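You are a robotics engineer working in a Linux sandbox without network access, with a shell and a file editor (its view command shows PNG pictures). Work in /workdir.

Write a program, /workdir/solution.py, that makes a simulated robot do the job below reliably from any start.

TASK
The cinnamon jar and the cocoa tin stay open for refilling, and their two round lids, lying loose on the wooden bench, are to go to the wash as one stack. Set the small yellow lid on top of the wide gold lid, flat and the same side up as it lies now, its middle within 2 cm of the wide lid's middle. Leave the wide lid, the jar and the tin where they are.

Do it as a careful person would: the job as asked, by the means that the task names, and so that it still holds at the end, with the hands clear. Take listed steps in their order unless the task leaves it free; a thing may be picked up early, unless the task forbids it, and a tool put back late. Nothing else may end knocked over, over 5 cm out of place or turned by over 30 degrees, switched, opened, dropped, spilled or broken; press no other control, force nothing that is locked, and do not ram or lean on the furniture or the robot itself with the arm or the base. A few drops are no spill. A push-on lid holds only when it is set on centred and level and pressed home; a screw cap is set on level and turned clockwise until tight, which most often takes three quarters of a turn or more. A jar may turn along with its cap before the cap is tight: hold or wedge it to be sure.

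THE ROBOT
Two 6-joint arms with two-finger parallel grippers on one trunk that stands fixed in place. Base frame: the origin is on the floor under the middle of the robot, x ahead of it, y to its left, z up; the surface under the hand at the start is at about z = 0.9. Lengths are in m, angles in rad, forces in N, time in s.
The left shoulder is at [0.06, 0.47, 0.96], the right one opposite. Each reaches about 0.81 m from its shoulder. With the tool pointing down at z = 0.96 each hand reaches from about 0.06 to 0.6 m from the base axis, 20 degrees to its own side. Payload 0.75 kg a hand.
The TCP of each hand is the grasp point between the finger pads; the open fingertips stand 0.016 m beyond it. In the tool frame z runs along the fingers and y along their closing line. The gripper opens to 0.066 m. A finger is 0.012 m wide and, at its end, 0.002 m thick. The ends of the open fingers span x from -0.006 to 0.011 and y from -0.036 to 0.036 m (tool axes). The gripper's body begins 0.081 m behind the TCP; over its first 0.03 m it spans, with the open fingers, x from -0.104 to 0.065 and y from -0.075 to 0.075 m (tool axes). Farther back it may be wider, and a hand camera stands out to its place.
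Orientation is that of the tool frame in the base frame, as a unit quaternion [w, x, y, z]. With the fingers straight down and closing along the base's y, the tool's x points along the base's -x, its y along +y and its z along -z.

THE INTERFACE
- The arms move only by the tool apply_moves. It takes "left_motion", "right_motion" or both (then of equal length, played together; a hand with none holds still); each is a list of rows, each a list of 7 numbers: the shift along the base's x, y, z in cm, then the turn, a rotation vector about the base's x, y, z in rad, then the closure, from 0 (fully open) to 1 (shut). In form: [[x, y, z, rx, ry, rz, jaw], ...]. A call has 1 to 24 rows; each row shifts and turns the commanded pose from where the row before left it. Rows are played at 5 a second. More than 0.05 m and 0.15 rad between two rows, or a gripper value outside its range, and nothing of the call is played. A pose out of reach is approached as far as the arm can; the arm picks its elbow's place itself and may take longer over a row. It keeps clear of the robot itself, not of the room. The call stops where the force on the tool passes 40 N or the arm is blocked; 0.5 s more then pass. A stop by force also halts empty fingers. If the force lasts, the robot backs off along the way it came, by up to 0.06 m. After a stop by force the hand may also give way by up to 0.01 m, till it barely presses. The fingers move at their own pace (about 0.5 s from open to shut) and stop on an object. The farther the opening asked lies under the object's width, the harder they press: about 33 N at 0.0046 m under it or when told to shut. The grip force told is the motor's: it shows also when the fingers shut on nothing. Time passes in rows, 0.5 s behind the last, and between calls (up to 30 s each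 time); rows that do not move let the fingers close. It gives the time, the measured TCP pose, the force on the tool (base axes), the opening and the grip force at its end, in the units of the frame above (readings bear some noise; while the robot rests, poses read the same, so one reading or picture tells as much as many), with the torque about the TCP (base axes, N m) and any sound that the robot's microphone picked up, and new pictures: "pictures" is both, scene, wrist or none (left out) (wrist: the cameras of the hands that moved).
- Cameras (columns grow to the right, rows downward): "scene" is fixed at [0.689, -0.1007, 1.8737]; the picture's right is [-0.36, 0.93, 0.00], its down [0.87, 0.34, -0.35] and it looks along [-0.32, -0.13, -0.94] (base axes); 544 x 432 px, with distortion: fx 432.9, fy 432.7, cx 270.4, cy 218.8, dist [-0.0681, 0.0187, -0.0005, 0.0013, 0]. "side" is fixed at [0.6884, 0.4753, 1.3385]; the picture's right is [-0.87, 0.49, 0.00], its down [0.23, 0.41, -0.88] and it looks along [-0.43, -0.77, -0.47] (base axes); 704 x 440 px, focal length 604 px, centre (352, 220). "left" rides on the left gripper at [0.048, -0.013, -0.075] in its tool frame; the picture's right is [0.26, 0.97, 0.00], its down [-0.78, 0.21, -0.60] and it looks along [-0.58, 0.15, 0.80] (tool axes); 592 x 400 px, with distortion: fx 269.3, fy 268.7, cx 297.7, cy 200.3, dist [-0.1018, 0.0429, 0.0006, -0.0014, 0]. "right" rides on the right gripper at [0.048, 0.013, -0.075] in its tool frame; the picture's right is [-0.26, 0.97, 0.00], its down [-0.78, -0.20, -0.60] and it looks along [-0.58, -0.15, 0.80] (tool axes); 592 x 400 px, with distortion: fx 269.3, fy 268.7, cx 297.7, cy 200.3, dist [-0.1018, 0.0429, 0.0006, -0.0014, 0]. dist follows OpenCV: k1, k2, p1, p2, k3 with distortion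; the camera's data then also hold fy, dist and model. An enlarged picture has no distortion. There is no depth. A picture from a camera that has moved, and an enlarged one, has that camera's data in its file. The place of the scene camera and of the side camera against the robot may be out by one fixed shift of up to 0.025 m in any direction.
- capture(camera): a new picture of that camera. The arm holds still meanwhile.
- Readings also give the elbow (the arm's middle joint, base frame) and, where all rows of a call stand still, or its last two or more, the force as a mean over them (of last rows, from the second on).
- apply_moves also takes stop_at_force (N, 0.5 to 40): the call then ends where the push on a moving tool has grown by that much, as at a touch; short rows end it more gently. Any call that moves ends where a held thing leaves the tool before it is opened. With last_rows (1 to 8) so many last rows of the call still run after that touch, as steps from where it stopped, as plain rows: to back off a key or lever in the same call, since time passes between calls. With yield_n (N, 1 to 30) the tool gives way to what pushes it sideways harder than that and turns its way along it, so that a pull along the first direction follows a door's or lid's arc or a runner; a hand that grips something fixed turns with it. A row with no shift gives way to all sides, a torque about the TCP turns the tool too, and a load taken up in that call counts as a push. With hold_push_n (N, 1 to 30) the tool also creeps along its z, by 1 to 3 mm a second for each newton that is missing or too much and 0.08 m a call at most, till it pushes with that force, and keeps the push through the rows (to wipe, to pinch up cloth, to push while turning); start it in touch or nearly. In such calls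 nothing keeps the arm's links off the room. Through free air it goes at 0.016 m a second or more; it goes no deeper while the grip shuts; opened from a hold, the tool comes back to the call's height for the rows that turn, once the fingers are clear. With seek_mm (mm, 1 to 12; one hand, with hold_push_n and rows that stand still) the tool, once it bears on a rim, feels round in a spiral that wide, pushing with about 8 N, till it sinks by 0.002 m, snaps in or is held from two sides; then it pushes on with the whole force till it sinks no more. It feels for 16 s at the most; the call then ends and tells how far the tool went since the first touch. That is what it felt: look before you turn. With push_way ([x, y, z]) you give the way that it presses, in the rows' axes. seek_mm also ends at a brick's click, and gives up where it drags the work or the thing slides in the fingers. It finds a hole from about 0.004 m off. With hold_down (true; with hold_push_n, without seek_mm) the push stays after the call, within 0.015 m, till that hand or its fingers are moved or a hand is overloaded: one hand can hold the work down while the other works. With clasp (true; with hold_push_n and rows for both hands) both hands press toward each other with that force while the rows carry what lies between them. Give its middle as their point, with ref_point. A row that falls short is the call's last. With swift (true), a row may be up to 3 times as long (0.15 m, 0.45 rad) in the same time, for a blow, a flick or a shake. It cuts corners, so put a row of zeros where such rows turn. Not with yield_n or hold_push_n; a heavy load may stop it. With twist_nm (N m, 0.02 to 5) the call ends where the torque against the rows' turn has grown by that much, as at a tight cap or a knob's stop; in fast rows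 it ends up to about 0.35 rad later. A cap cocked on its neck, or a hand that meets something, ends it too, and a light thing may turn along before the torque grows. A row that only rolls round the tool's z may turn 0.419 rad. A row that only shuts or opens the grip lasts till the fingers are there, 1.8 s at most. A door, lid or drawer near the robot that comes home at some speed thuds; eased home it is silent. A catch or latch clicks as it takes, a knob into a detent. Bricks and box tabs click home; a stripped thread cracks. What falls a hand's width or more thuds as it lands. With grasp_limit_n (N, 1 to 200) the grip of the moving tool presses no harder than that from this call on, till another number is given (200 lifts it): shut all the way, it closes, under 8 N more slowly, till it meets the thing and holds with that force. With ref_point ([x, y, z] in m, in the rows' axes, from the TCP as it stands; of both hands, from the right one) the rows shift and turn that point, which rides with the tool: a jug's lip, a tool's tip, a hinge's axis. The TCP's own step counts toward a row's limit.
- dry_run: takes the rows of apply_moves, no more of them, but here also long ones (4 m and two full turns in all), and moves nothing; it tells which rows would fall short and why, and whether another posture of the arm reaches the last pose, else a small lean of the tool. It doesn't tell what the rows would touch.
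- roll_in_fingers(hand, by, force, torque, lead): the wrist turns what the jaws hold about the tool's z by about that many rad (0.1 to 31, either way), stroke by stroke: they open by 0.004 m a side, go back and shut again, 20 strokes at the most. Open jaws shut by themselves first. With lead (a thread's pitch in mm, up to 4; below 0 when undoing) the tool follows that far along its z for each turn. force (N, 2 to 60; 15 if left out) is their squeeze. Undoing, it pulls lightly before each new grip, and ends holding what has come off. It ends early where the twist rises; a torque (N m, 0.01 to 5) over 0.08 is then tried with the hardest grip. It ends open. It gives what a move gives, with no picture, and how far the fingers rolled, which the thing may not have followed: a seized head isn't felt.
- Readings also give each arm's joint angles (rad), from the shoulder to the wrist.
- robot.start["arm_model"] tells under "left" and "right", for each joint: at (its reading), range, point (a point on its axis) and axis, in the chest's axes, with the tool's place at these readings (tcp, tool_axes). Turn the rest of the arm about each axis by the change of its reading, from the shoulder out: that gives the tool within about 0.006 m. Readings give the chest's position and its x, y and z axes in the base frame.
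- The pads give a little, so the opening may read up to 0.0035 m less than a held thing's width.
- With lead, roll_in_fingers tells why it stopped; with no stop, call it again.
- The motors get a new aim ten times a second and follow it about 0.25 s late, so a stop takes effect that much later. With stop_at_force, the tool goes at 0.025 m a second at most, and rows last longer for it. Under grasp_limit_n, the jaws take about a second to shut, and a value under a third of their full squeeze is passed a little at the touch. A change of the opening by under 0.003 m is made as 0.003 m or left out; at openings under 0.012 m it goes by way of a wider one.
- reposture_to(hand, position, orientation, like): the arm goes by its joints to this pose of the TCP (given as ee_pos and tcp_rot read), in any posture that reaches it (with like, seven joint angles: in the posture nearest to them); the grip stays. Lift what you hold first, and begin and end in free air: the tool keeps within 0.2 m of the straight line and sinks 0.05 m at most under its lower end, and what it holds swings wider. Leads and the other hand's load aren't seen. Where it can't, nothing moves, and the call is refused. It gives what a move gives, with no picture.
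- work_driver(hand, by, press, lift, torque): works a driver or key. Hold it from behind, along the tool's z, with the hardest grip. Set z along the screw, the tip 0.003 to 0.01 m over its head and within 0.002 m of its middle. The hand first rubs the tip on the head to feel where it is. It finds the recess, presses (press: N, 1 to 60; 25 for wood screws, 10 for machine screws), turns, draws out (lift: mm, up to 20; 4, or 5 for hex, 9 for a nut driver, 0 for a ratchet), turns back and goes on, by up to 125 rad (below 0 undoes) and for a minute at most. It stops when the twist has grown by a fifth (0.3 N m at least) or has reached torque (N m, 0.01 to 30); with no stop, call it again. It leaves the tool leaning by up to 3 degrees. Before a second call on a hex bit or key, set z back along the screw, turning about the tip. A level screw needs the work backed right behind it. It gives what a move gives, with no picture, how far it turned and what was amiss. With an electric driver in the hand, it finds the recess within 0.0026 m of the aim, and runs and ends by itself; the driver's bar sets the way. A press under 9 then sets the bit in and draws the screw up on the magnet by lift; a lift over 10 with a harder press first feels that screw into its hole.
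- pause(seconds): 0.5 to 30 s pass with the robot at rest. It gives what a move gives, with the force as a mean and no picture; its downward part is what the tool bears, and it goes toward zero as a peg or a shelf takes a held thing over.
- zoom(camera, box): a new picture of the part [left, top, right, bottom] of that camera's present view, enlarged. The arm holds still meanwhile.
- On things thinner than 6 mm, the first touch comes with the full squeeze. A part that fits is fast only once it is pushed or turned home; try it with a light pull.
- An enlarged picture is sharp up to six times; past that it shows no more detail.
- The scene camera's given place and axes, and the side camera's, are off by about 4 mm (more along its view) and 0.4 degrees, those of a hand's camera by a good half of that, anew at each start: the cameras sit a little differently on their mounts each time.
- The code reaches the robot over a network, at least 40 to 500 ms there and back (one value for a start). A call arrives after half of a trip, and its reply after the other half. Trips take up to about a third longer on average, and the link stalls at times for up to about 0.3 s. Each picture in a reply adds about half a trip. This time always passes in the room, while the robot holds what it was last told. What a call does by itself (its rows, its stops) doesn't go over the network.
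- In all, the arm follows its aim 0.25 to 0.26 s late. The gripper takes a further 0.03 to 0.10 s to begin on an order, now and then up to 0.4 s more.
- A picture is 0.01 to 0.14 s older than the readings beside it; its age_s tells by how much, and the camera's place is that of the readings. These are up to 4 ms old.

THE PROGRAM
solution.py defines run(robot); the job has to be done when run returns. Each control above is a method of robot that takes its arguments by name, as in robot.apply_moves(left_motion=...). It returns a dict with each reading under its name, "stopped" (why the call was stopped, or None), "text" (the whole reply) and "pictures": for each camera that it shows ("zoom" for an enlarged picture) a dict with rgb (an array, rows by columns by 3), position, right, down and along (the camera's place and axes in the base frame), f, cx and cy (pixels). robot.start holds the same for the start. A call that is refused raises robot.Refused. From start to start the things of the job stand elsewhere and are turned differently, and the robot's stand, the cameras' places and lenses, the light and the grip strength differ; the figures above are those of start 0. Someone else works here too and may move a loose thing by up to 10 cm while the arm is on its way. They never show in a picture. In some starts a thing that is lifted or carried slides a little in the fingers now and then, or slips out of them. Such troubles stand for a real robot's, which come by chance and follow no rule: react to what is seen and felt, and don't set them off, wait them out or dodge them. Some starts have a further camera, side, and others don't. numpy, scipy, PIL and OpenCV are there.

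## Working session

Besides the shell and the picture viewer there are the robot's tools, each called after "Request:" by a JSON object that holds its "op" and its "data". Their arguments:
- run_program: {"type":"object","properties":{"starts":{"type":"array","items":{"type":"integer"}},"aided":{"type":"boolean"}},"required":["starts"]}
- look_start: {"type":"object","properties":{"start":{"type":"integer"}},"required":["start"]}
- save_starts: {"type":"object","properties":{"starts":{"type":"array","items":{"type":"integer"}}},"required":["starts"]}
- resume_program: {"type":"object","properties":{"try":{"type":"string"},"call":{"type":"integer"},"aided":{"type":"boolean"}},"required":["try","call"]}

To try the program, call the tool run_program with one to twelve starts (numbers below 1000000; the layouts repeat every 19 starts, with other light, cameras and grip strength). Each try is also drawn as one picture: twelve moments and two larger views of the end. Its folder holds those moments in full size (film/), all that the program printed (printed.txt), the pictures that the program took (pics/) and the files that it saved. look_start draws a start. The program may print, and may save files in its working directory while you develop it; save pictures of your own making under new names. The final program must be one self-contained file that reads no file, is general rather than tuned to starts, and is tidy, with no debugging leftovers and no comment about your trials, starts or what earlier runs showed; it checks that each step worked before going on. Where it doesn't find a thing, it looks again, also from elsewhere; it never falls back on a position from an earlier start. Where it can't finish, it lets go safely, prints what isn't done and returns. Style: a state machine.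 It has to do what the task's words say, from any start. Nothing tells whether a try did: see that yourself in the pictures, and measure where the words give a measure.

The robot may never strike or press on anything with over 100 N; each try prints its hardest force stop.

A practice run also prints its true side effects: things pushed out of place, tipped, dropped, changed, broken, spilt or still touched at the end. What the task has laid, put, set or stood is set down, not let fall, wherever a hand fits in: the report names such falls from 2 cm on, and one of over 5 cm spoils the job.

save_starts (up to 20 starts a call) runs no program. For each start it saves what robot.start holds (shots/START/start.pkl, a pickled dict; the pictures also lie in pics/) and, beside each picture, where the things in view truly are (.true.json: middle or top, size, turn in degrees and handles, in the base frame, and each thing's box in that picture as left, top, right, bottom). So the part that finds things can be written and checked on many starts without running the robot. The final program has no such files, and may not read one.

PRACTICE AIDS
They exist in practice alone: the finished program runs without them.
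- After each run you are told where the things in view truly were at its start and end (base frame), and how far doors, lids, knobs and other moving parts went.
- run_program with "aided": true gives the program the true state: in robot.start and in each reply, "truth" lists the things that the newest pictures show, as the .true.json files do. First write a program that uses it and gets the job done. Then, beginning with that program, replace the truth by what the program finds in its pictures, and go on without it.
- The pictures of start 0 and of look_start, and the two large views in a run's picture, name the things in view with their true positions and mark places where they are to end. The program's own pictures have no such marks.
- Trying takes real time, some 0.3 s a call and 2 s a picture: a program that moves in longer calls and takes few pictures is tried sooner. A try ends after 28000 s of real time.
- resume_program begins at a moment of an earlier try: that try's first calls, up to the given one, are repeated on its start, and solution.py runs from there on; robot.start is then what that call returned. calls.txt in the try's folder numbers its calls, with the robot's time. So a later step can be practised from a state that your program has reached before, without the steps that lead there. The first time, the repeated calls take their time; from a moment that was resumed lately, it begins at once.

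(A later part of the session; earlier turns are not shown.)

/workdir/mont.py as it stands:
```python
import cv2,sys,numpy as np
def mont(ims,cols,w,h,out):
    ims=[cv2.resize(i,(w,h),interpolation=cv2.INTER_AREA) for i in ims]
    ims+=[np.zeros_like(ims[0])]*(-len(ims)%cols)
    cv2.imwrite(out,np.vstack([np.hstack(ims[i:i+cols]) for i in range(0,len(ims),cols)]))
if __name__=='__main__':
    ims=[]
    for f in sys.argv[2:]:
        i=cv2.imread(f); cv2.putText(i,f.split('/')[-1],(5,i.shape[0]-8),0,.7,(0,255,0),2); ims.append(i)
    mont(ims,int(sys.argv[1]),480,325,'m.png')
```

Request:
{"op": "run_program", "data": {"starts": [113137,686339,528807,73794,704280,154343,278176,785425,781451,726132,77221,718803]}}

```text
start 113137: the program ran to its end; ended at 69 s after 51 calls; force stops 0; side effects: none; picture: runs/017_start113137/film.png
truly, at the start (base frame, m): lid middle [0.45, -0.14, 0.909], turned -90.0 degrees; lid middle [0.53, 0.03, 0.909], turned -90.0 degrees; cinnamon jar middle [0.399, 0.304, 0.95], turned 47.0 degrees; cinnamon roll middle [0.461, -0.449, 0.931]; kitchen scale tare button middle [0.647, -0.16, 0.919], slid to -0.0 (shut 0.0, open 0.002); cocoa tin middle [0.683, -0.264, 0.963], turned -139.0 degrees; cinnamon roll middle [0.594, -0.447, 0.932]; utensil drawer middle [0.521, 0.05, 0.765], slid to 0.0 (shut 0.0, open 0.38); cinnamon roll middle [0.469, -0.568, 0.93]
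truly, at the end (base frame, m): lid middle [0.527, 0.028, 0.927], turned -83.0 degrees; lid middle [0.53, 0.03, 0.909], turned -90.0 degrees; cinnamon jar middle [0.399, 0.304, 0.95], turned 47.0 degrees; cinnamon roll middle [0.461, -0.449, 0.931]; cinnamon roll middle [0.469, -0.568, 0.93]; cinnamon roll middle [0.594, -0.447, 0.932]; cinnamon roll middle [0.465, -0.695, 0.932]; cinnamon roll middle [0.592, -0.568, 0.929]; dial middle [0.64, 0.55, 0.948], turned to 0.0 degrees (shut 0.0, open 355.0)
truly, parts that move: kitchen scale tare button slides from 0 (shut) to 2 (open) mm: -0 at the start, -0 to -0 on the way, -0 at the end; utensil drawer slides from 0 (shut) to 380 (open) mm: 0 at the start, 0 to 0 on the way, 0 at the end; dial turns from 0 (shut) to 355 (open) degrees: 0 at the start, 0 to 0 on the way, 0 at the end
The lids are stacked, 3 mm off centre.

start 686339: the program ran to its end; ended at 78 s after 58 calls; force stops 0; side effects: none; picture: runs/017_start686339/film.png
truly, at the start (base frame, m): lid middle [0.45, -0.09, 0.909], turned -90.0 degrees; lid middle [0.53, 0.08, 0.909], turned -90.0 degrees; cinnamon jar middle [0.476, 0.224, 0.95], turned 85.0 degrees; cinnamon roll middle [0.461, -0.399, 0.931]; cocoa tin middle [0.628, -0.245, 0.963], turned 91.0 degrees; kitchen scale tare button middle [0.647, -0.11, 0.919], slid to -0.0 (shut 0.0, open 0.002); cinnamon roll middle [0.594, -0.397, 0.932]; cinnamon roll middle [0.469, -0.518, 0.93]; utensil drawer middle [0.521, 0.1, 0.765], slid to 0.0 (shut 0.0, open 0.38)
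truly, at the end (base frame, m): lid middle [0.528, 0.083, 0.927], turned -29.0 degrees; lid middle [0.531, 0.08, 0.909], turned -90.0 degrees; cinnamon roll middle [0.461, -0.399, 0.931]; cinnamon roll middle [0.469, -0.518, 0.93]; cinnamon jar middle [0.476, 0.224, 0.95], turned 85.0 degrees; cinnamon roll middle [0.465, -0.645, 0.932]; cinnamon roll middle [0.594, -0.397, 0.932]; cinnamon roll middle [0.592, -0.518, 0.929]; cocoa tin middle [0.628, -0.245, 0.963], turned 91.0 degrees; cinnamon roll middle [0.599, -0.632, 0.933]; cinnamon roll middle [0.455, -0.767, 0.929]
truly, parts that move: kitchen scale tare button slides from 0 (shut) to 2 (open) mm: -0 at the start, -0 to -0 on the way, -0 at the end; utensil drawer slides from 0 (shut) to 380 (open) mm: 0 at the start, 0 to 0 on the way, 0 at the end
The lids are stacked, 3 mm off centre.

start 528807: the program ran to its end; ended at 82 s after 53 calls; force stops 0; side effects: none; picture: runs/017_start528807/film.png
truly, at the start (base frame, m): lid middle [0.45, -0.14, 0.909], turned -90.0 degrees; lid middle [0.53, 0.03, 0.909], turned -90.0 degrees; cinnamon roll middle [0.461, -0.449, 0.931]; cinnamon jar middle [0.439, 0.305, 0.95], turned 163.0 degrees; kitchen scale tare button middle [0.647, -0.159, 0.919], slid to -0.0 (shut 0.0, open 0.002); cinnamon roll middle [0.594, -0.446, 0.932]; cinnamon roll middle [0.469, -0.568, 0.93]; utensil drawer middle [0.521, 0.05, 0.765], slid to 0.0 (shut 0.0, open 0.38); kitchen scale middle [0.73, -0.1, 0.909], turned -87.0 degrees; cocoa tin middle [0.768, -0.296, 0.963], turned -110.0 degrees; cinnamon roll middle [0.592, -0.568, 0.929]
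truly, at the end (base frame, m): lid middle [0.53, 0.029, 0.927], turned -83.0 degrees; lid middle [0.53, 0.03, 0.909], turned -90.0 degrees; cinnamon roll middle [0.461, -0.449, 0.931]; cinnamon jar middle [0.439, 0.305, 0.95], turned 163.0 degrees; cinnamon roll middle [0.469, -0.568, 0.93]; cinnamon roll middle [0.594, -0.446, 0.932]; cinnamon roll middle [0.465, -0.695, 0.932]; cinnamon roll middle [0.592, -0.568, 0.929]; dial middle [0.64, 0.55, 0.948], turned to 0.0 degrees (shut 0.0, open 355.0)
truly, parts that move: kitchen scale tare button slides from 0 (shut) to 2 (open) mm: -0 at the start, -0 to -0 on the way, -0 at the end; utensil drawer slides from 0 (shut) to 380 (open) mm: 0 at the start, 0 to 0 on the way, 0 at the end; dial turns from 0 (shut) to 355 (open) degrees: 0 at the start, 0 to 0 on the way, 0 at the end; induction plate heat dial turns from 210 (shut) to 0 (open) degrees: 210 at the start, 210 to 210 on the way, 210 at the end
The lids are stacked, 0 mm off centre.

start 73794: the program ran to its end; ended at 84 s after 51 calls; force stops 0; side effects: none; picture: runs/017_start73794/film.png
truly, at the start (base frame, m): lid middle [0.5, -0.09, 0.909], turned -90.0 degrees; lid middle [0.58, 0.08, 0.909], turned -90.0 degrees; cinnamon jar middle [0.547, 0.289, 0.95], turned -179.0 degrees; cinnamon roll middle [0.511, -0.399, 0.931]; utensil drawer middle [0.571, 0.1, 0.765], slid to 0.0 (shut 0.0, open 0.38)
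truly, at the end (base frame, m): lid middle [0.583, 0.08, 0.927], turned -75.0 degrees; lid middle [0.582, 0.079, 0.909], turned -90.0 degrees; cinnamon roll middle [0.511, -0.399, 0.931]; cinnamon roll middle [0.519, -0.518, 0.93]; cinnamon jar middle [0.547, 0.289, 0.95], turned -179.0 degrees; cinnamon roll middle [0.515, -0.645, 0.932]; cinnamon roll middle [0.644, -0.396, 0.932]; cinnamon roll middle [0.642, -0.518, 0.929]
truly, parts that move: utensil drawer slides from 0 (shut) to 380 (open) mm: 0 at the start, 0 to 0 on the way, 0 at the end; kitchen scale tare button slides from 0 (shut) to 2 (open) mm: -0 at the start, -0 to -0 on the way, -0 at the end; induction plate heat dial turns from 210 (shut) to 0 (open) degrees: 210 at the start, 210 to 210 on the way, 210 at the end
The lids are stacked, 1 mm off centre.

start 704280: the program ran to its end; ended at 73 s after 54 calls; force stops 0; side effects: none; picture: runs/017_start704280/film.png
truly, at the start (base frame, m): lid middle [0.5, -0.09, 0.909], turned -90.0 degrees; lid middle [0.58, 0.08, 0.909], turned -90.0 degrees; cinnamon roll middle [0.505, -0.767, 0.929]; cinnamon roll middle [0.515, -0.645, 0.932]; cinnamon roll middle [0.502, -0.911, 0.929]; cinnamon roll middle [0.519, -0.518, 0.93]; cinnamon jar middle [0.579, 0.322, 0.95], turned -177.0 degrees; cinnamon roll middle [0.649, -0.632, 0.933]; cinnamon roll middle [0.653, -0.781, 0.929]; sheet pan middle [0.65, -0.65, 0.912], turned -90.0 degrees; baking paper middle [0.655, -0.645, 0.902], its own corners [[0.452, -0.339, 0.902], [0.45, -0.95, 0.902], [0.857, -0.95, 0.902], [0.857, -0.339, 0.902]], 100% lying open; cinnamon roll middle [0.511, -0.399, 0.931]; cinnamon roll middle [0.642, -0.518, 0.929]; cinnamon roll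 middle [0.665, -0.896, 0.931]; utensil drawer middle [0.571, 0.1, 0.765], slid to 0.0 (shut 0.0, open 0.38)
truly, at the end (base frame, m): lid middle [0.578, 0.081, 0.927], turned -75.0 degrees; lid middle [0.58, 0.08, 0.909], turned -90.0 degrees; cinnamon roll middle [0.511, -0.399, 0.931]; cinnamon roll middle [0.519, -0.518, 0.93]; cinnamon jar middle [0.579, 0.322, 0.95], turned -177.0 degrees; cinnamon roll middle [0.515, -0.645, 0.932]; cinnamon roll middle [0.644, -0.397, 0.932]; cinnamon roll middle [0.642, -0.518, 0.929]
truly, parts that move: utensil drawer slides from 0 (shut) to 380 (open) mm: 0 at the start, 0 to 0 on the way, 0 at the end; kitchen scale tare button slides from 0 (shut) to 2 (open) mm: -0 at the start, -0 to -0 on the way, -0 at the end
The lids are stacked, 2 mm off centre.

start 154343: the program ran to its end; ended at 94 s after 58 calls; force stops 0; side effects: none; picture: runs/017_start154343/film.png
truly, at the start (base frame, m): lid middle [0.45, -0.09, 0.909], turned -90.0 degrees; lid middle [0.53, 0.08, 0.909], turned -90.0 degrees; cinnamon jar middle [0.495, 0.267, 0.95], turned -175.0 degrees; cocoa tin middle [0.594, -0.219, 0.963], turned -45.0 degrees; utensil drawer middle [0.521, 0.1, 0.765], slid to 0.0 (shut 0.0, open 0.38); cinnamon roll middle [0.461, -0.399, 0.931]; kitchen scale tare button middle [0.647, -0.11, 0.919], slid to -0.0 (shut 0.0, open 0.002); dinner plate middle [0.735, 0.205, 0.912], turned -90.0 degrees
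truly, at the end (base frame, m): lid middle [0.528, 0.082, 0.927], turned -40.0 degrees; lid middle [0.53, 0.08, 0.909], turned -90.0 degrees; cinnamon roll middle [0.461, -0.399, 0.931]; cinnamon roll middle [0.469, -0.518, 0.93]; cinnamon jar middle [0.495, 0.267, 0.95], turned -175.0 degrees; cinnamon roll middle [0.465, -0.645, 0.932]; cinnamon roll middle [0.594, -0.397, 0.932]; cinnamon roll middle [0.592, -0.518, 0.929]; cocoa tin middle [0.594, -0.219, 0.963], turned -45.0 degrees; cinnamon roll middle [0.599, -0.632, 0.933]; cinnamon roll middle [0.455, -0.767, 0.929]
truly, parts that move: utensil drawer slides from 0 (shut) to 380 (open) mm: 0 at the start, 0 to 0 on the way, 0 at the end; kitchen scale tare button slides from 0 (shut) to 2 (open) mm: -0 at the start, -0 to -0 on the way, -0 at the end
The lids are stacked, 3 mm off centre.

start 278176: the program ran to its end; ended at 75 s after 51 calls; force stops 0; side effects: none; picture: runs/017_start278176/film.png
truly, at the start (base frame, m): lid middle [0.5, -0.14, 0.909], turned -90.0 degrees; lid middle [0.58, 0.03, 0.909], turned -90.0 degrees; cinnamon jar middle [0.433, 0.252, 0.95], turned -106.0 degrees; cinnamon roll middle [0.515, -0.695, 0.932]; cinnamon roll middle [0.505, -0.817, 0.929]; cinnamon roll middle [0.519, -0.568, 0.93]; cinnamon roll middle [0.502, -0.961, 0.929]; cinnamon roll middle [0.649, -0.682, 0.933]; cinnamon roll middle [0.511, -0.449, 0.931]; sheet pan middle [0.65, -0.7, 0.912], turned -90.0 degrees; cinnamon roll middle [0.653, -0.831, 0.929]; baking paper middle [0.655, -0.695, 0.902], its own corners [[0.452, -0.389, 0.902], [0.45, -1.0, 0.902], [0.857, -1.0, 0.902], [0.857, -0.389, 0.902]], 100% lying open; cinnamon roll middle [0.642, -0.568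, 0.929]; utensil drawer middle [0.571, 0.05, 0.765], slid to 0.0 (shut 0.0, open 0.38); cinnamon roll middle [0.665, -0.946, 0.931]
truly, at the end (base frame, m): lid middle [0.58, 0.03, 0.927], turned -84.0 degrees; lid middle [0.58, 0.03, 0.909], turned -90.0 degrees; cinnamon jar middle [0.433, 0.252, 0.95], turned -106.0 degrees; cinnamon roll middle [0.511, -0.449, 0.931]; cinnamon roll middle [0.519, -0.568, 0.93]; cinnamon roll middle [0.515, -0.695, 0.932]; cinnamon roll middle [0.644, -0.446, 0.932]; cinnamon roll middle [0.642, -0.568, 0.929]
truly, parts that move: utensil drawer slides from 0 (shut) to 380 (open) mm: 0 at the start, 0 to 0 on the way, 0 at the end; kitchen scale tare button slides from 0 (shut) to 2 (open) mm: -0 at the start, -0 to -0 on the way, -0 at the end; induction plate heat dial turns from 210 (shut) to 0 (open) degrees: 210 at the start, 210 to 210 on the way, 210 at the end
The lids are stacked, 1 mm off centre.

start 785425: the program ran to its end; ended at 76 s after 50 calls; force stops 0; side effects: none; picture: runs/017_start785425/film.png
truly, at the start (base frame, m): lid middle [0.4, -0.14, 0.909], turned -90.0 degrees; lid middle [0.48, 0.03, 0.909], turned -90.0 degrees; cinnamon jar middle [0.359, 0.191, 0.95], turned -21.0 degrees; cocoa tin middle [0.566, -0.27, 0.963], turned -48.0 degrees; kitchen scale tare button middle [0.597, -0.16, 0.919], slid to -0.0 (shut 0.0, open 0.002); cinnamon roll middle [0.411, -0.449, 0.931]; utensil drawer middle [0.471, 0.05, 0.765], slid to 0.0 (shut 0.0, open 0.38); cinnamon roll middle [0.544, -0.447, 0.932]; kitchen scale middle [0.68, -0.1, 0.909], turned -87.0 degrees; dinner plate middle [0.685, 0.155, 0.912], turned -90.0 degrees
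truly, at the end (base frame, m): lid middle [0.477, 0.029, 0.927], turned -85.0 degrees; lid middle [0.48, 0.03, 0.909], turned -90.0 degrees; cinnamon roll middle [0.411, -0.449, 0.931]; cinnamon roll middle [0.419, -0.568, 0.93]; cinnamon jar middle [0.359, 0.191, 0.95], turned -21.0 degrees; cinnamon roll middle [0.544, -0.447, 0.932]; cinnamon roll middle [0.415, -0.695, 0.932]; cinnamon roll middle [0.542, -0.568, 0.929]; cocoa tin middle [0.566, -0.27, 0.963], turned -48.0 degrees; dial middle [0.59, 0.55, 0.948], turned to 0.0 degrees (shut 0.0, open 355.0); kitchen timer middle [0.59, 0.55, 0.917], turned -80.0 degrees; measuring jug middle [0.64, 0.4, 0.972], turned 110.0 degrees; cinnamon roll middle [0.549, -0.682, 0.933]
truly, parts that move: kitchen scale tare button slides from 0 (shut) to 2 (open) mm: -0 at the start, -0 to -0 on the way, -0 at the end; utensil drawer slides from 0 (shut) to 380 (open) mm: 0 at the start, 0 to 0 on the way, 0 at the end; dial turns from 0 (shut) to 355 (open) degrees: 0 at the start, 0 to 0 on the way, 0 at the end
The lids are stacked, 2 mm off centre.

start 781451: the program ran to its end; ended at 92 s after 53 calls; force stops 0; side effects: none; picture: runs/017_start781451/film.png
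truly, at the start (base frame, m): lid middle [0.5, -0.14, 0.909], turned -90.0 degrees; lid middle [0.58, 0.03, 0.909], turned -90.0 degrees; cinnamon jar middle [0.499, 0.171, 0.95], turned 70.0 degrees; cinnamon roll middle [0.511, -0.449, 0.931]; cocoa tin middle [0.68, -0.301, 0.963], turned -164.0 degrees; kitchen scale tare button middle [0.697, -0.159, 0.919], slid to -0.0 (shut 0.0, open 0.002); utensil drawer middle [0.571, 0.05, 0.765], slid to 0.0 (shut 0.0, open 0.38)
truly, at the end (base frame, m): lid middle [0.58, 0.031, 0.927], turned -84.0 degrees; lid middle [0.58, 0.03, 0.909], turned -90.0 degrees; cinnamon roll middle [0.511, -0.449, 0.931]; cinnamon roll middle [0.519, -0.568, 0.93]; cinnamon jar middle [0.499, 0.171, 0.95], turned 70.0 degrees; cinnamon roll middle [0.515, -0.695, 0.932]; cinnamon roll middle [0.644, -0.446, 0.932]
truly, parts that move: kitchen scale tare button slides from 0 (shut) to 2 (open) mm: -0 at the start, -0 to -0 on the way, -0 at the end; utensil drawer slides from 0 (shut) to 380 (open) mm: 0 at the start, 0 to 0 on the way, 0 at the end; induction plate heat dial turns from 210 (shut) to 0 (open) degrees: 210 at the start, 210 to 210 on the way, 210 at the end
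The lids are stacked, 1 mm off centre.

start 726132: the program ran to its end; ended at 70 s after 51 calls; force stops 0; side effects: none; picture: runs/017_start726132/film.png
truly, at the start (base frame, m): lid middle [0.45, -0.14, 0.909], turned -90.0 degrees; lid middle [0.53, 0.03, 0.909], turned -90.0 degrees; cinnamon jar middle [0.375, 0.245, 0.95], turned -91.0 degrees; cinnamon roll middle [0.461, -0.449, 0.931]; kitchen scale tare button middle [0.647, -0.16, 0.919], slid to -0.0 (shut 0.0, open 0.002); cinnamon roll middle [0.594, -0.447, 0.932]; cocoa tin middle [0.686, -0.281, 0.963], turned 96.0 degrees; cinnamon roll middle [0.469, -0.568, 0.93]; utensil drawer middle [0.521, 0.05, 0.765], slid to 0.0 (shut 0.0, open 0.38); kitchen scale middle [0.73, -0.1, 0.909], turned -87.0 degrees; cinnamon roll middle [0.592, -0.568, 0.929]
truly, at the end (base frame, m): lid middle [0.528, 0.028, 0.927], turned -85.0 degrees; lid middle [0.53, 0.03, 0.909], turned -90.0 degrees; cinnamon jar middle [0.375, 0.245, 0.95], turned -91.0 degrees; cinnamon roll middle [0.461, -0.449, 0.931]; cinnamon roll middle [0.469, -0.568, 0.93]; cinnamon roll middle [0.594, -0.447, 0.932]; cinnamon roll middle [0.465, -0.695, 0.932]; cinnamon roll middle [0.592, -0.568, 0.929]; dial middle [0.64, 0.55, 0.948], turned to 0.0 degrees (shut 0.0, open 355.0)
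truly, parts that move: kitchen scale tare button slides from 0 (shut) to 2 (open) mm: -0 at the start, -0 to -0 on the way, -0 at the end; utensil drawer slides from 0 (shut) to 380 (open) mm: 0 at the start, 0 to 0 on the way, 0 at the end; dial turns from 0 (shut) to 355 (open) degrees: 0 at the start, 0 to 0 on the way, 0 at the end; induction plate heat dial turns from 210 (shut) to 0 (open) degrees: 210 at the start, 210 to 210 on the way, 210 at the end
The lids are stacked, 3 mm off centre.

start 77221: the program ran to its end; ended at 64 s after 51 calls; force stops 0; side effects: none; picture: runs/017_start77221/film.png
truly, at the start (base frame, m): lid middle [0.45, -0.14, 0.909], turned -90.0 degrees; lid middle [0.53, 0.03, 0.909], turned -90.0 degrees; cinnamon jar middle [0.421, 0.242, 0.95], turned 0.0 degrees; cinnamon roll middle [0.461, -0.449, 0.931]; utensil drawer middle [0.521, 0.05, 0.765], slid to 0.0 (shut 0.0, open 0.38); kitchen scale tare button middle [0.647, -0.16, 0.919], slid to -0.0 (shut 0.0, open 0.002); cinnamon roll middle [0.594, -0.447, 0.932]
truly, at the end (base frame, m): lid middle [0.53, 0.029, 0.927], turned -85.0 degrees; lid middle [0.53, 0.03, 0.909], turned -90.0 degrees; cinnamon roll middle [0.461, -0.449, 0.931]; cinnamon jar middle [0.421, 0.242, 0.95], turned 0.0 degrees; cinnamon roll middle [0.469, -0.568, 0.93]; cinnamon roll middle [0.594, -0.447, 0.932]; cinnamon roll middle [0.465, -0.695, 0.932]; cinnamon roll middle [0.592, -0.568, 0.929]; dial middle [0.64, 0.55, 0.948], turned to 0.0 degrees (shut 0.0, open 355.0)
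truly, parts that move: utensil drawer slides from 0 (shut) to 380 (open) mm: 0 at the start, 0 to 0 on the way, 0 at the end; kitchen scale tare button slides from 0 (shut) to 2 (open) mm: -0 at the start, -0 to -0 on the way, -0 at the end; dial turns from 0 (shut) to 355 (open) degrees: 0 at the start, 0 to 0 on the way, 0 at the end
The lids are stacked, 2 mm off centre.

start 718803: the program ran to its end; ended at 76 s after 51 calls; force stops 0; side effects: none; picture: runs/017_start718803/film.png
truly, at the start (base frame, m): lid middle [0.45, -0.14, 0.909], turned -90.0 degrees; lid middle [0.53, 0.03, 0.909], turned -90.0 degrees; cinnamon jar middle [0.468, 0.119, 0.95], turned 141.0 degrees; cinnamon roll middle [0.461, -0.449, 0.931]; kitchen scale tare button middle [0.647, -0.159, 0.919], slid to -0.0 (shut 0.0, open 0.002); utensil drawer middle [0.521, 0.05, 0.765], slid to 0.0 (shut 0.0, open 0.38); cinnamon roll middle [0.594, -0.446, 0.932]; cocoa tin middle [0.715, -0.287, 0.963], turned -171.0 degrees; kitchen scale middle [0.73, -0.1, 0.909], turned -87.0 degrees
truly, at the end (base frame, m): lid middle [0.528, 0.031, 0.927], turned -84.0 degrees; lid middle [0.53, 0.03, 0.909], turned -90.0 degrees; cinnamon roll middle [0.461, -0.449, 0.931]; cinnamon roll middle [0.469, -0.568, 0.93]; cinnamon roll middle [0.594, -0.446, 0.932]; cinnamon roll middle [0.465, -0.695, 0.932]; cinnamon roll middle [0.592, -0.568, 0.929]; cinnamon jar middle [0.468, 0.119, 0.95], turned 141.0 degrees; dial middle [0.64, 0.55, 0.948], turned to 0.0 degrees (shut 0.0, open 355.0)
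truly, parts that move: kitchen scale tare button slides from 0 (shut) to 2 (open) mm: -0 at the start, -0 to -0 on the way, -0 at the end; utensil drawer slides from 0 (shut) to 380 (open) mm: 0 at the start, 0 to 0 on the way, 0 at the end; dial turns from 0 (shut) to 355 (open) degrees: 0 at the start, 0 to 0 on the way, 0 at the end
The lids are stacked, 2 mm off centre.
```

Request:
{"op": "run_program", "data": {"starts": [729304,494127,61936,275463,58190,693333,166013]}}

```text
start 729304: the program ran to its end; ended at 68 s after 53 calls; force stops 0; side effects: none; picture: runs/018_start729304/film.png
truly, at the start (base frame, m): lid middle [0.45, -0.14, 0.909], turned -90.0 degrees; lid middle [0.53, 0.03, 0.909], turned -90.0 degrees; cinnamon jar middle [0.499, 0.296, 0.95], turned -89.0 degrees; utensil drawer middle [0.521, 0.05, 0.765], slid to 0.0 (shut 0.0, open 0.38); cinnamon roll middle [0.461, -0.449, 0.931]; kitchen scale tare button middle [0.647, -0.16, 0.919], slid to -0.0 (shut 0.0, open 0.002)
truly, at the end (base frame, m): lid middle [0.528, 0.029, 0.927], turned -84.0 degrees; lid middle [0.53, 0.03, 0.909], turned -90.0 degrees; cinnamon roll middle [0.461, -0.449, 0.931]; cinnamon roll middle [0.469, -0.568, 0.93]; cinnamon jar middle [0.499, 0.296, 0.95], turned -89.0 degrees; cinnamon roll middle [0.594, -0.447, 0.932]; cinnamon roll middle [0.465, -0.695, 0.932]; cinnamon roll middle [0.592, -0.568, 0.929]; dial middle [0.64, 0.55, 0.948], turned to 0.0 degrees (shut 0.0, open 355.0)
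truly, parts that move: utensil drawer slides from 0 (shut) to 380 (open) mm: 0 at the start, 0 to 0 on the way, 0 at the end; kitchen scale tare button slides from 0 (shut) to 2 (open) mm: -0 at the start, -0 to -0 on the way, -0 at the end; dial turns from 0 (shut) to 355 (open) degrees: 0 at the start, 0 to 0 on the way, 0 at the end
The lids are stacked, 3 mm off centre.

start 494127: the program ran to its end; ended at 75 s after 58 calls; force stops 0; side effects: none; picture: runs/018_start494127/film.png
truly, at the start (base frame, m): lid middle [0.45, -0.09, 0.909], turned -90.0 degrees; lid middle [0.53, 0.08, 0.909], turned -90.0 degrees; cinnamon roll middle [0.461, -0.399, 0.931]; kitchen scale tare button middle [0.647, -0.11, 0.919], slid to -0.0 (shut 0.0, open 0.002); cocoa tin middle [0.664, -0.242, 0.963], turned 180.0 degrees; cinnamon roll middle [0.594, -0.397, 0.932]; cinnamon jar middle [0.555, 0.339, 0.95], turned 108.0 degrees; utensil drawer middle [0.521, 0.1, 0.765], slid to 0.0 (shut 0.0, open 0.38); cinnamon roll middle [0.469, -0.518, 0.93]
truly, at the end (base frame, m): lid middle [0.53, 0.082, 0.927], turned -72.0 degrees; lid middle [0.53, 0.08, 0.909], turned -90.0 degrees; cinnamon roll middle [0.461, -0.399, 0.931]; cinnamon roll middle [0.469, -0.518, 0.93]; cinnamon jar middle [0.555, 0.339, 0.95], turned 108.0 degrees; cinnamon roll middle [0.465, -0.645, 0.932]; cinnamon roll middle [0.594, -0.397, 0.932]; cinnamon roll middle [0.592, -0.518, 0.929]; cinnamon roll middle [0.455, -0.767, 0.929]; cinnamon roll middle [0.599, -0.632, 0.933]
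truly, parts that move: kitchen scale tare button slides from 0 (shut) to 2 (open) mm: -0 at the start, -0 to -0 on the way, -0 at the end; utensil drawer slides from 0 (shut) to 380 (open) mm: 0 at the start, 0 to 0 on the way, 0 at the end
The lids are stacked, 2 mm off centre.

start 61936: the program ran to its end; ended at 76 s after 56 calls; force stops 0; side effects: none; picture: runs/018_start61936/film.png
truly, at the start (base frame, m): lid middle [0.5, -0.14, 0.909], turned -90.0 degrees; lid middle [0.58, 0.03, 0.909], turned -90.0 degrees; cinnamon roll middle [0.505, -0.817, 0.929]; cinnamon roll middle [0.515, -0.695, 0.932]; cinnamon jar middle [0.468, 0.091, 0.95], turned 24.0 degrees; cinnamon roll middle [0.519, -0.568, 0.93]; cinnamon roll middle [0.502, -0.961, 0.929]; cinnamon roll middle [0.649, -0.682, 0.933]; sheet pan middle [0.65, -0.7, 0.912], turned -90.0 degrees; cinnamon roll middle [0.653, -0.831, 0.929]; cinnamon roll middle [0.511, -0.449, 0.931]; baking paper middle [0.655, -0.695, 0.902], its own corners [[0.452, -0.389, 0.902], [0.45, -1.0, 0.902], [0.857, -1.0, 0.902], [0.857, -0.389, 0.902]], 100% lying open; cinnamon roll middle [0.642, -0.568, 0.929]; cinnamon roll middle [0.665, -0.946, 0.931]
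truly, at the end (base frame, m): lid middle [0.579, 0.027, 0.927], turned -42.0 degrees; lid middle [0.582, 0.032, 0.909], turned -90.0 degrees; cinnamon roll middle [0.511, -0.449, 0.931]; cinnamon roll middle [0.519, -0.568, 0.93]; cinnamon roll middle [0.515, -0.695, 0.932]; cinnamon roll middle [0.644, -0.447, 0.932]; cinnamon jar middle [0.468, 0.091, 0.95], turned 24.0 degrees
truly, parts that move: kitchen scale tare button slides from 0 (shut) to 2 (open) mm: -0 at the start, -0 to -0 on the way, -0 at the end; utensil drawer slides from 0 (shut) to 380 (open) mm: 0 at the start, 0 to 0 on the way, 0 at the end; induction plate heat dial turns from 210 (shut) to 0 (open) degrees: 210 at the start, 210 to 210 on the way, 210 at the end
The lids are stacked, 6 mm off centre.

start 275463: the program ran to its end; ended at 61 s after 50 calls; force stops 0; side effects: none; picture: runs/018_start275463/film.png
truly, at the start (base frame, m): lid middle [0.45, -0.14, 0.909], turned -90.0 degrees; lid middle [0.53, 0.03, 0.909], turned -90.0 degrees; cinnamon jar middle [0.455, 0.125, 0.95], turned 60.0 degrees; cinnamon roll middle [0.461, -0.449, 0.931]; cocoa tin middle [0.635, -0.277, 0.963], turned -100.0 degrees; kitchen scale tare button middle [0.647, -0.16, 0.919], slid to -0.0 (shut 0.0, open 0.002); utensil drawer middle [0.521, 0.05, 0.765], slid to 0.0 (shut 0.0, open 0.38); cinnamon roll middle [0.594, -0.447, 0.932]; kitchen scale middle [0.73, -0.1, 0.909], turned -87.0 degrees
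truly, at the end (base frame, m): lid middle [0.528, 0.03, 0.927], turned -84.0 degrees; lid middle [0.53, 0.03, 0.909], turned -90.0 degrees; cinnamon roll middle [0.461, -0.449, 0.931]; cinnamon roll middle [0.469, -0.568, 0.93]; cinnamon roll middle [0.594, -0.447, 0.932]; cinnamon roll middle [0.465, -0.695, 0.932]; cinnamon jar middle [0.455, 0.125, 0.95], turned 60.0 degrees; cinnamon roll middle [0.592, -0.568, 0.929]; cocoa tin middle [0.635, -0.277, 0.963], turned -100.0 degrees; dial middle [0.64, 0.55, 0.948], turned to 0.0 degrees (shut 0.0, open 355.0)
truly, parts that move: kitchen scale tare button slides from 0 (shut) to 2 (open) mm: -0 at the start, -0 to -0 on the way, -0 at the end; utensil drawer slides from 0 (shut) to 380 (open) mm: 0 at the start, 0 to 0 on the way, 0 at the end; dial turns from 0 (shut) to 355 (open) degrees: 0 at the start, 0 to 0 on the way, 0 at the end; induction plate heat dial turns from 210 (shut) to 0 (open) degrees: 210 at the start, 210 to 210 on the way, 210 at the end
The lids are stacked, 1 mm off centre.

start 58190: the program ran to its end; ended at 72 s after 51 calls; force stops 0; side effects: none; picture: runs/018_start58190/film.png
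truly, at the start (base frame, m): lid middle [0.35, -0.14, 0.909], turned -90.0 degrees; lid middle [0.43, 0.03, 0.909], turned -90.0 degrees; cocoa tin middle [0.499, -0.292, 0.963], turned -114.0 degrees; cinnamon jar middle [0.311, 0.241, 0.95], turned 76.0 degrees; kitchen scale tare button middle [0.547, -0.159, 0.919], slid to -0.0 (shut 0.0, open 0.002); cinnamon roll middle [0.361, -0.449, 0.931]; cinnamon roll middle [0.494, -0.446, 0.932]; utensil drawer middle [0.421, 0.05, 0.765], slid to 0.0 (shut 0.0, open 0.38); kitchen scale middle [0.63, -0.1, 0.909], turned -87.0 degrees; cinnamon roll middle [0.369, -0.568, 0.93]; cinnamon roll middle [0.637, -0.443, 0.931]; cinnamon roll middle [0.492, -0.568, 0.929]; dinner plate middle [0.635, 0.155, 0.912], turned -90.0 degrees
truly, at the end (base frame, m): lid middle [0.429, 0.028, 0.927], turned -85.0 degrees; lid middle [0.43, 0.03, 0.909], turned -90.0 degrees; cinnamon roll middle [0.361, -0.449, 0.931]; cinnamon jar middle [0.311, 0.241, 0.95], turned 76.0 degrees; cinnamon roll middle [0.369, -0.568, 0.93]; cinnamon roll middle [0.494, -0.446, 0.932]; cocoa tin middle [0.499, -0.292, 0.963], turned -114.0 degrees; cinnamon roll middle [0.492, -0.568, 0.929]; cinnamon roll middle [0.365, -0.695, 0.932]; dial middle [0.54, 0.55, 0.948], turned to 0.0 degrees (shut 0.0, open 355.0); measuring jug middle [0.59, 0.4, 0.972], turned 110.0 degrees; kitchen timer middle [0.54, 0.55, 0.917], turned -80.0 degrees; cinnamon roll middle [0.499, -0.682, 0.933]; cinnamon roll middle [0.637, -0.443, 0.931]; tool drawer middle [0.421, 0.57, 0.765], slid to 0.0 (shut 0.0, open 0.38); sheet pan middle [0.5, -0.7, 0.912], turned -90.0 degrees
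truly, parts that move: kitchen scale tare button slides from 0 (shut) to 2 (open) mm: -0 at the start, -0 to -0 on the way, -0 at the end; utensil drawer slides from 0 (shut) to 380 (open) mm: 0 at the start, 0 to 0 on the way, 0 at the end; dial turns from 0 (shut) to 355 (open) degrees: 0 at the start, 0 to 0 on the way, 0 at the end; tool drawer slides from 0 (shut) to 380 (open) mm: 0 at the start, 0 to 0 on the way, 0 at the end; induction plate heat dial turns from 210 (shut) to 0 (open) degrees: 210 at the start, 210 to 210 on the way, 210 at the end
The lids are stacked, 3 mm off centre.

start 693333: the program ran to its end; ended at 82 s after 51 calls; force stops 0; side effects: none; picture: runs/018_start693333/film.png
truly, at the start (base frame, m): lid middle [0.45, -0.14, 0.909], turned -90.0 degrees; lid middle [0.53, 0.03, 0.909], turned -90.0 degrees; cinnamon jar middle [0.404, 0.186, 0.95], turned 156.0 degrees; cocoa tin middle [0.595, -0.296, 0.963], turned -150.0 degrees; cinnamon roll middle [0.461, -0.449, 0.931]; kitchen scale tare button middle [0.647, -0.16, 0.919], slid to -0.0 (shut 0.0, open 0.002); utensil drawer middle [0.521, 0.05, 0.765], slid to 0.0 (shut 0.0, open 0.38); cinnamon roll middle [0.594, -0.447, 0.932]
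truly, at the end (base frame, m): lid middle [0.525, 0.026, 0.927], turned -70.0 degrees; lid middle [0.53, 0.03, 0.909], turned -90.0 degrees; cinnamon roll middle [0.461, -0.449, 0.931]; cinnamon roll middle [0.469, -0.568, 0.93]; cinnamon jar middle [0.404, 0.186, 0.95], turned 156.0 degrees; cinnamon roll middle [0.594, -0.447, 0.932]; cinnamon roll middle [0.465, -0.695, 0.932]; cocoa tin middle [0.595, -0.296, 0.963], turned -150.0 degrees; cinnamon roll middle [0.592, -0.568, 0.929]; dial middle [0.64, 0.55, 0.948], turned to 0.0 degrees (shut 0.0, open 355.0)
truly, parts that move: kitchen scale tare button slides from 0 (shut) to 2 (open) mm: -0 at the start, -0 to -0 on the way, -0 at the end; utensil drawer slides from 0 (shut) to 380 (open) mm: 0 at the start, 0 to 0 on the way, 0 at the end; dial turns from 0 (shut) to 355 (open) degrees: 0 at the start, 0 to 0 on the way, 0 at the end
The lids are stacked, 7 mm off centre.

start 166013: the program ran to its end; ended at 70 s after 58 calls; force stops 0; side effects: none; picture: runs/018_start166013/film.png
truly, at the start (base frame, m): lid middle [0.45, -0.09, 0.909], turned -90.0 degrees; lid middle [0.53, 0.08, 0.909], turned -90.0 degrees; cinnamon jar middle [0.531, 0.276, 0.95], turned -1.0 degrees; cinnamon roll middle [0.461, -0.399, 0.931]; utensil drawer middle [0.521, 0.1, 0.765], slid to 0.0 (shut 0.0, open 0.38); kitchen scale tare button middle [0.647, -0.109, 0.919], slid to -0.0 (shut 0.0, open 0.002)
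truly, at the end (base frame, m): lid middle [0.534, 0.079, 0.927], turned -72.0 degrees; lid middle [0.53, 0.08, 0.909], turned -90.0 degrees; cinnamon roll middle [0.461, -0.399, 0.931]; cinnamon roll middle [0.469, -0.518, 0.93]; cinnamon jar middle [0.531, 0.276, 0.95], turned -1.0 degrees; cinnamon roll middle [0.465, -0.645, 0.932]; cinnamon roll middle [0.594, -0.396, 0.932]; cinnamon roll middle [0.592, -0.518, 0.929]; cinnamon roll middle [0.455, -0.767, 0.929]; cinnamon roll middle [0.599, -0.632, 0.933]
truly, parts that move: utensil drawer slides from 0 (shut) to 380 (open) mm: 0 at the start, 0 to 0 on the way, 0 at the end; kitchen scale tare button slides from 0 (shut) to 2 (open) mm: -0 at the start, -0 to -0 on the way, -0 at the end; induction plate heat dial turns from 210 (shut) to 0 (open) degrees: 210 at the start, 210 to 210 on the way, 210 at the end
The lids are stacked, 4 mm off centre.
```

View /workdir/runs/017_start686339/film.png

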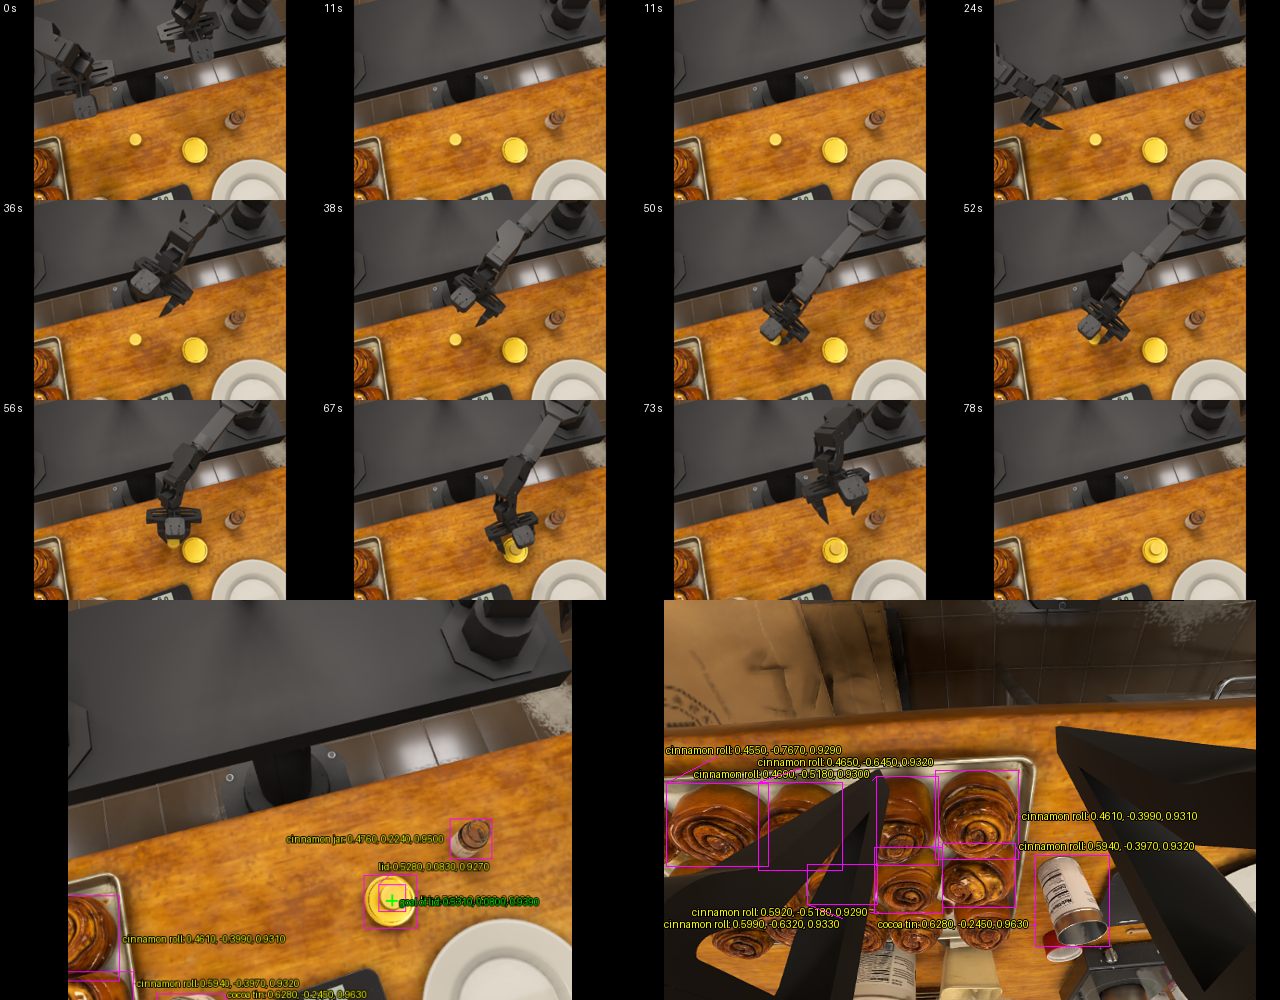

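```bash
cd /workdir && python3 - <<'E'
import glob,cv2
from mont import mont
ims=[]
for d in sorted(glob.glob('runs/01[78]_start*')):
    f=sorted(glob.glob(d+'/pics/*zoom*.png'))[-1]
    im=cv2.resize(cv2.imread(f),(240,190),interpolation=cv2.INTER_AREA); cv2.putText(im,d.split('start')[1],(4,184),0,.5,(0,255,0),1); ims.append(im)
mont(ims,5,240,190,'m.png'); print(len(ims))
E
cmp main.py solution.py && echo same; grep -n "#" solution.py | grep -v -- "----" | cut -c1-130
```

```text
19
same
41:GRIP_POINT = np.array([-0.001, 0.0, 0.0055])  # middle of the held lid's top, in the tool frame
43:TIP_LEANS = np.radians([49, 42])  # before and after half a roll; together they tip the lid by a quarter turn
49:SHOULDER_SLACK = 0.026  # rad of command that friction swallows when the shoulder reverses
138:        self.hue = np.clip((green - blue) / (np.maximum(red - blue, 0) + 5), 0, 1.1)  # 0 red, 1 yellow
196:    # On the rounded edge, slope says where the top's colour ends as seen from the camera.
219:        # Closing wipes out the groove in the wide lid's top, which would pass for its edge.
358:        # Broad patches are flat things such as a plate, or the floor if they reach the robot.
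412:        changed = (np.ptp(ratio, axis=-1) > 0.1) | (np.abs(ratio).max(-1) > 0.35)  # more than a shadow does
666:        self.tried = []            # the pick of each earlier round
667:        self.offset = np.zeros(3)  # from the map to the arm's readings
668:        self.sighted = False       # whether the hand's camera has measured that offset in this round
669:        self.target = None         # the small lid before the grip, then the face that it is to stand on
670:        self.held = None           # the small lid in the tool frame
671:        self.hollow_up = None      # whether the small lid lay hollow side up when first seen
672:        self.overturned = False    # whether a fall has left it lying on its other side
673:        self.standing = None       # the small lid, if it stands on its wall
718:            if shape is SMALL and camera == "scene":  # only a view from above tells standing from lying
949:            # Staying a little short lets the elbow keep its direction in the last step.
```

View /workdir/m.png

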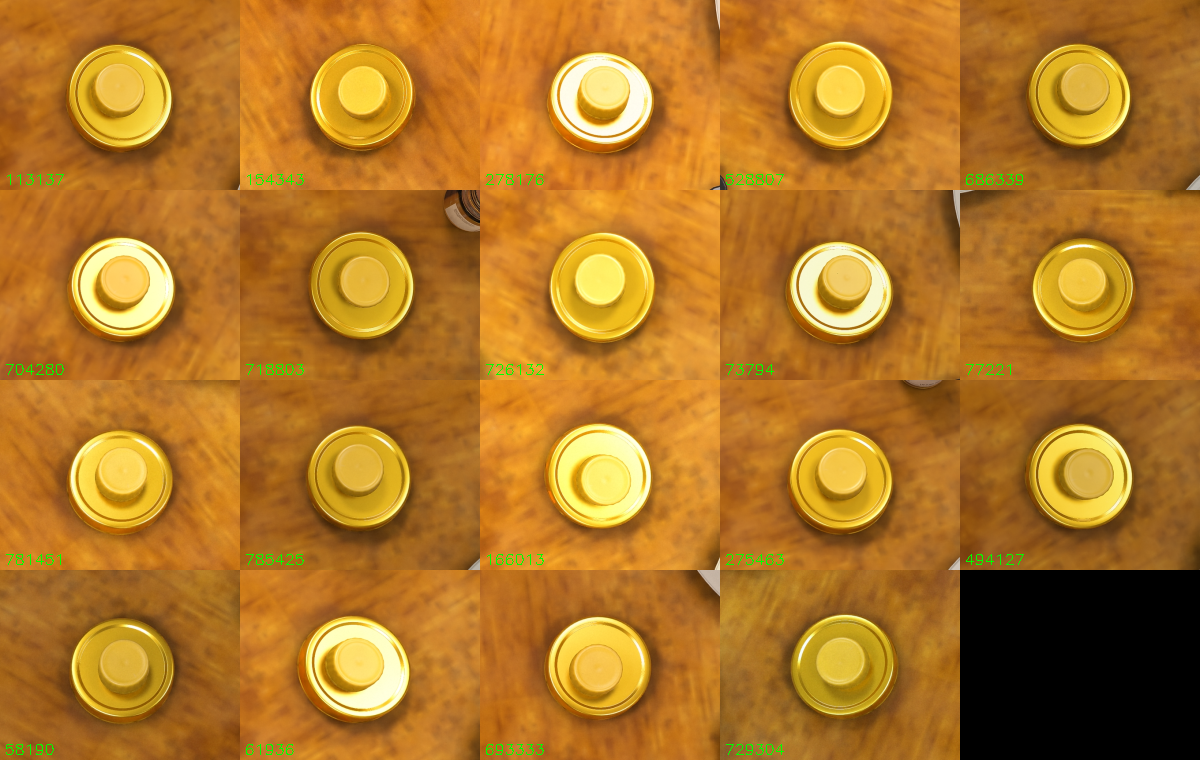

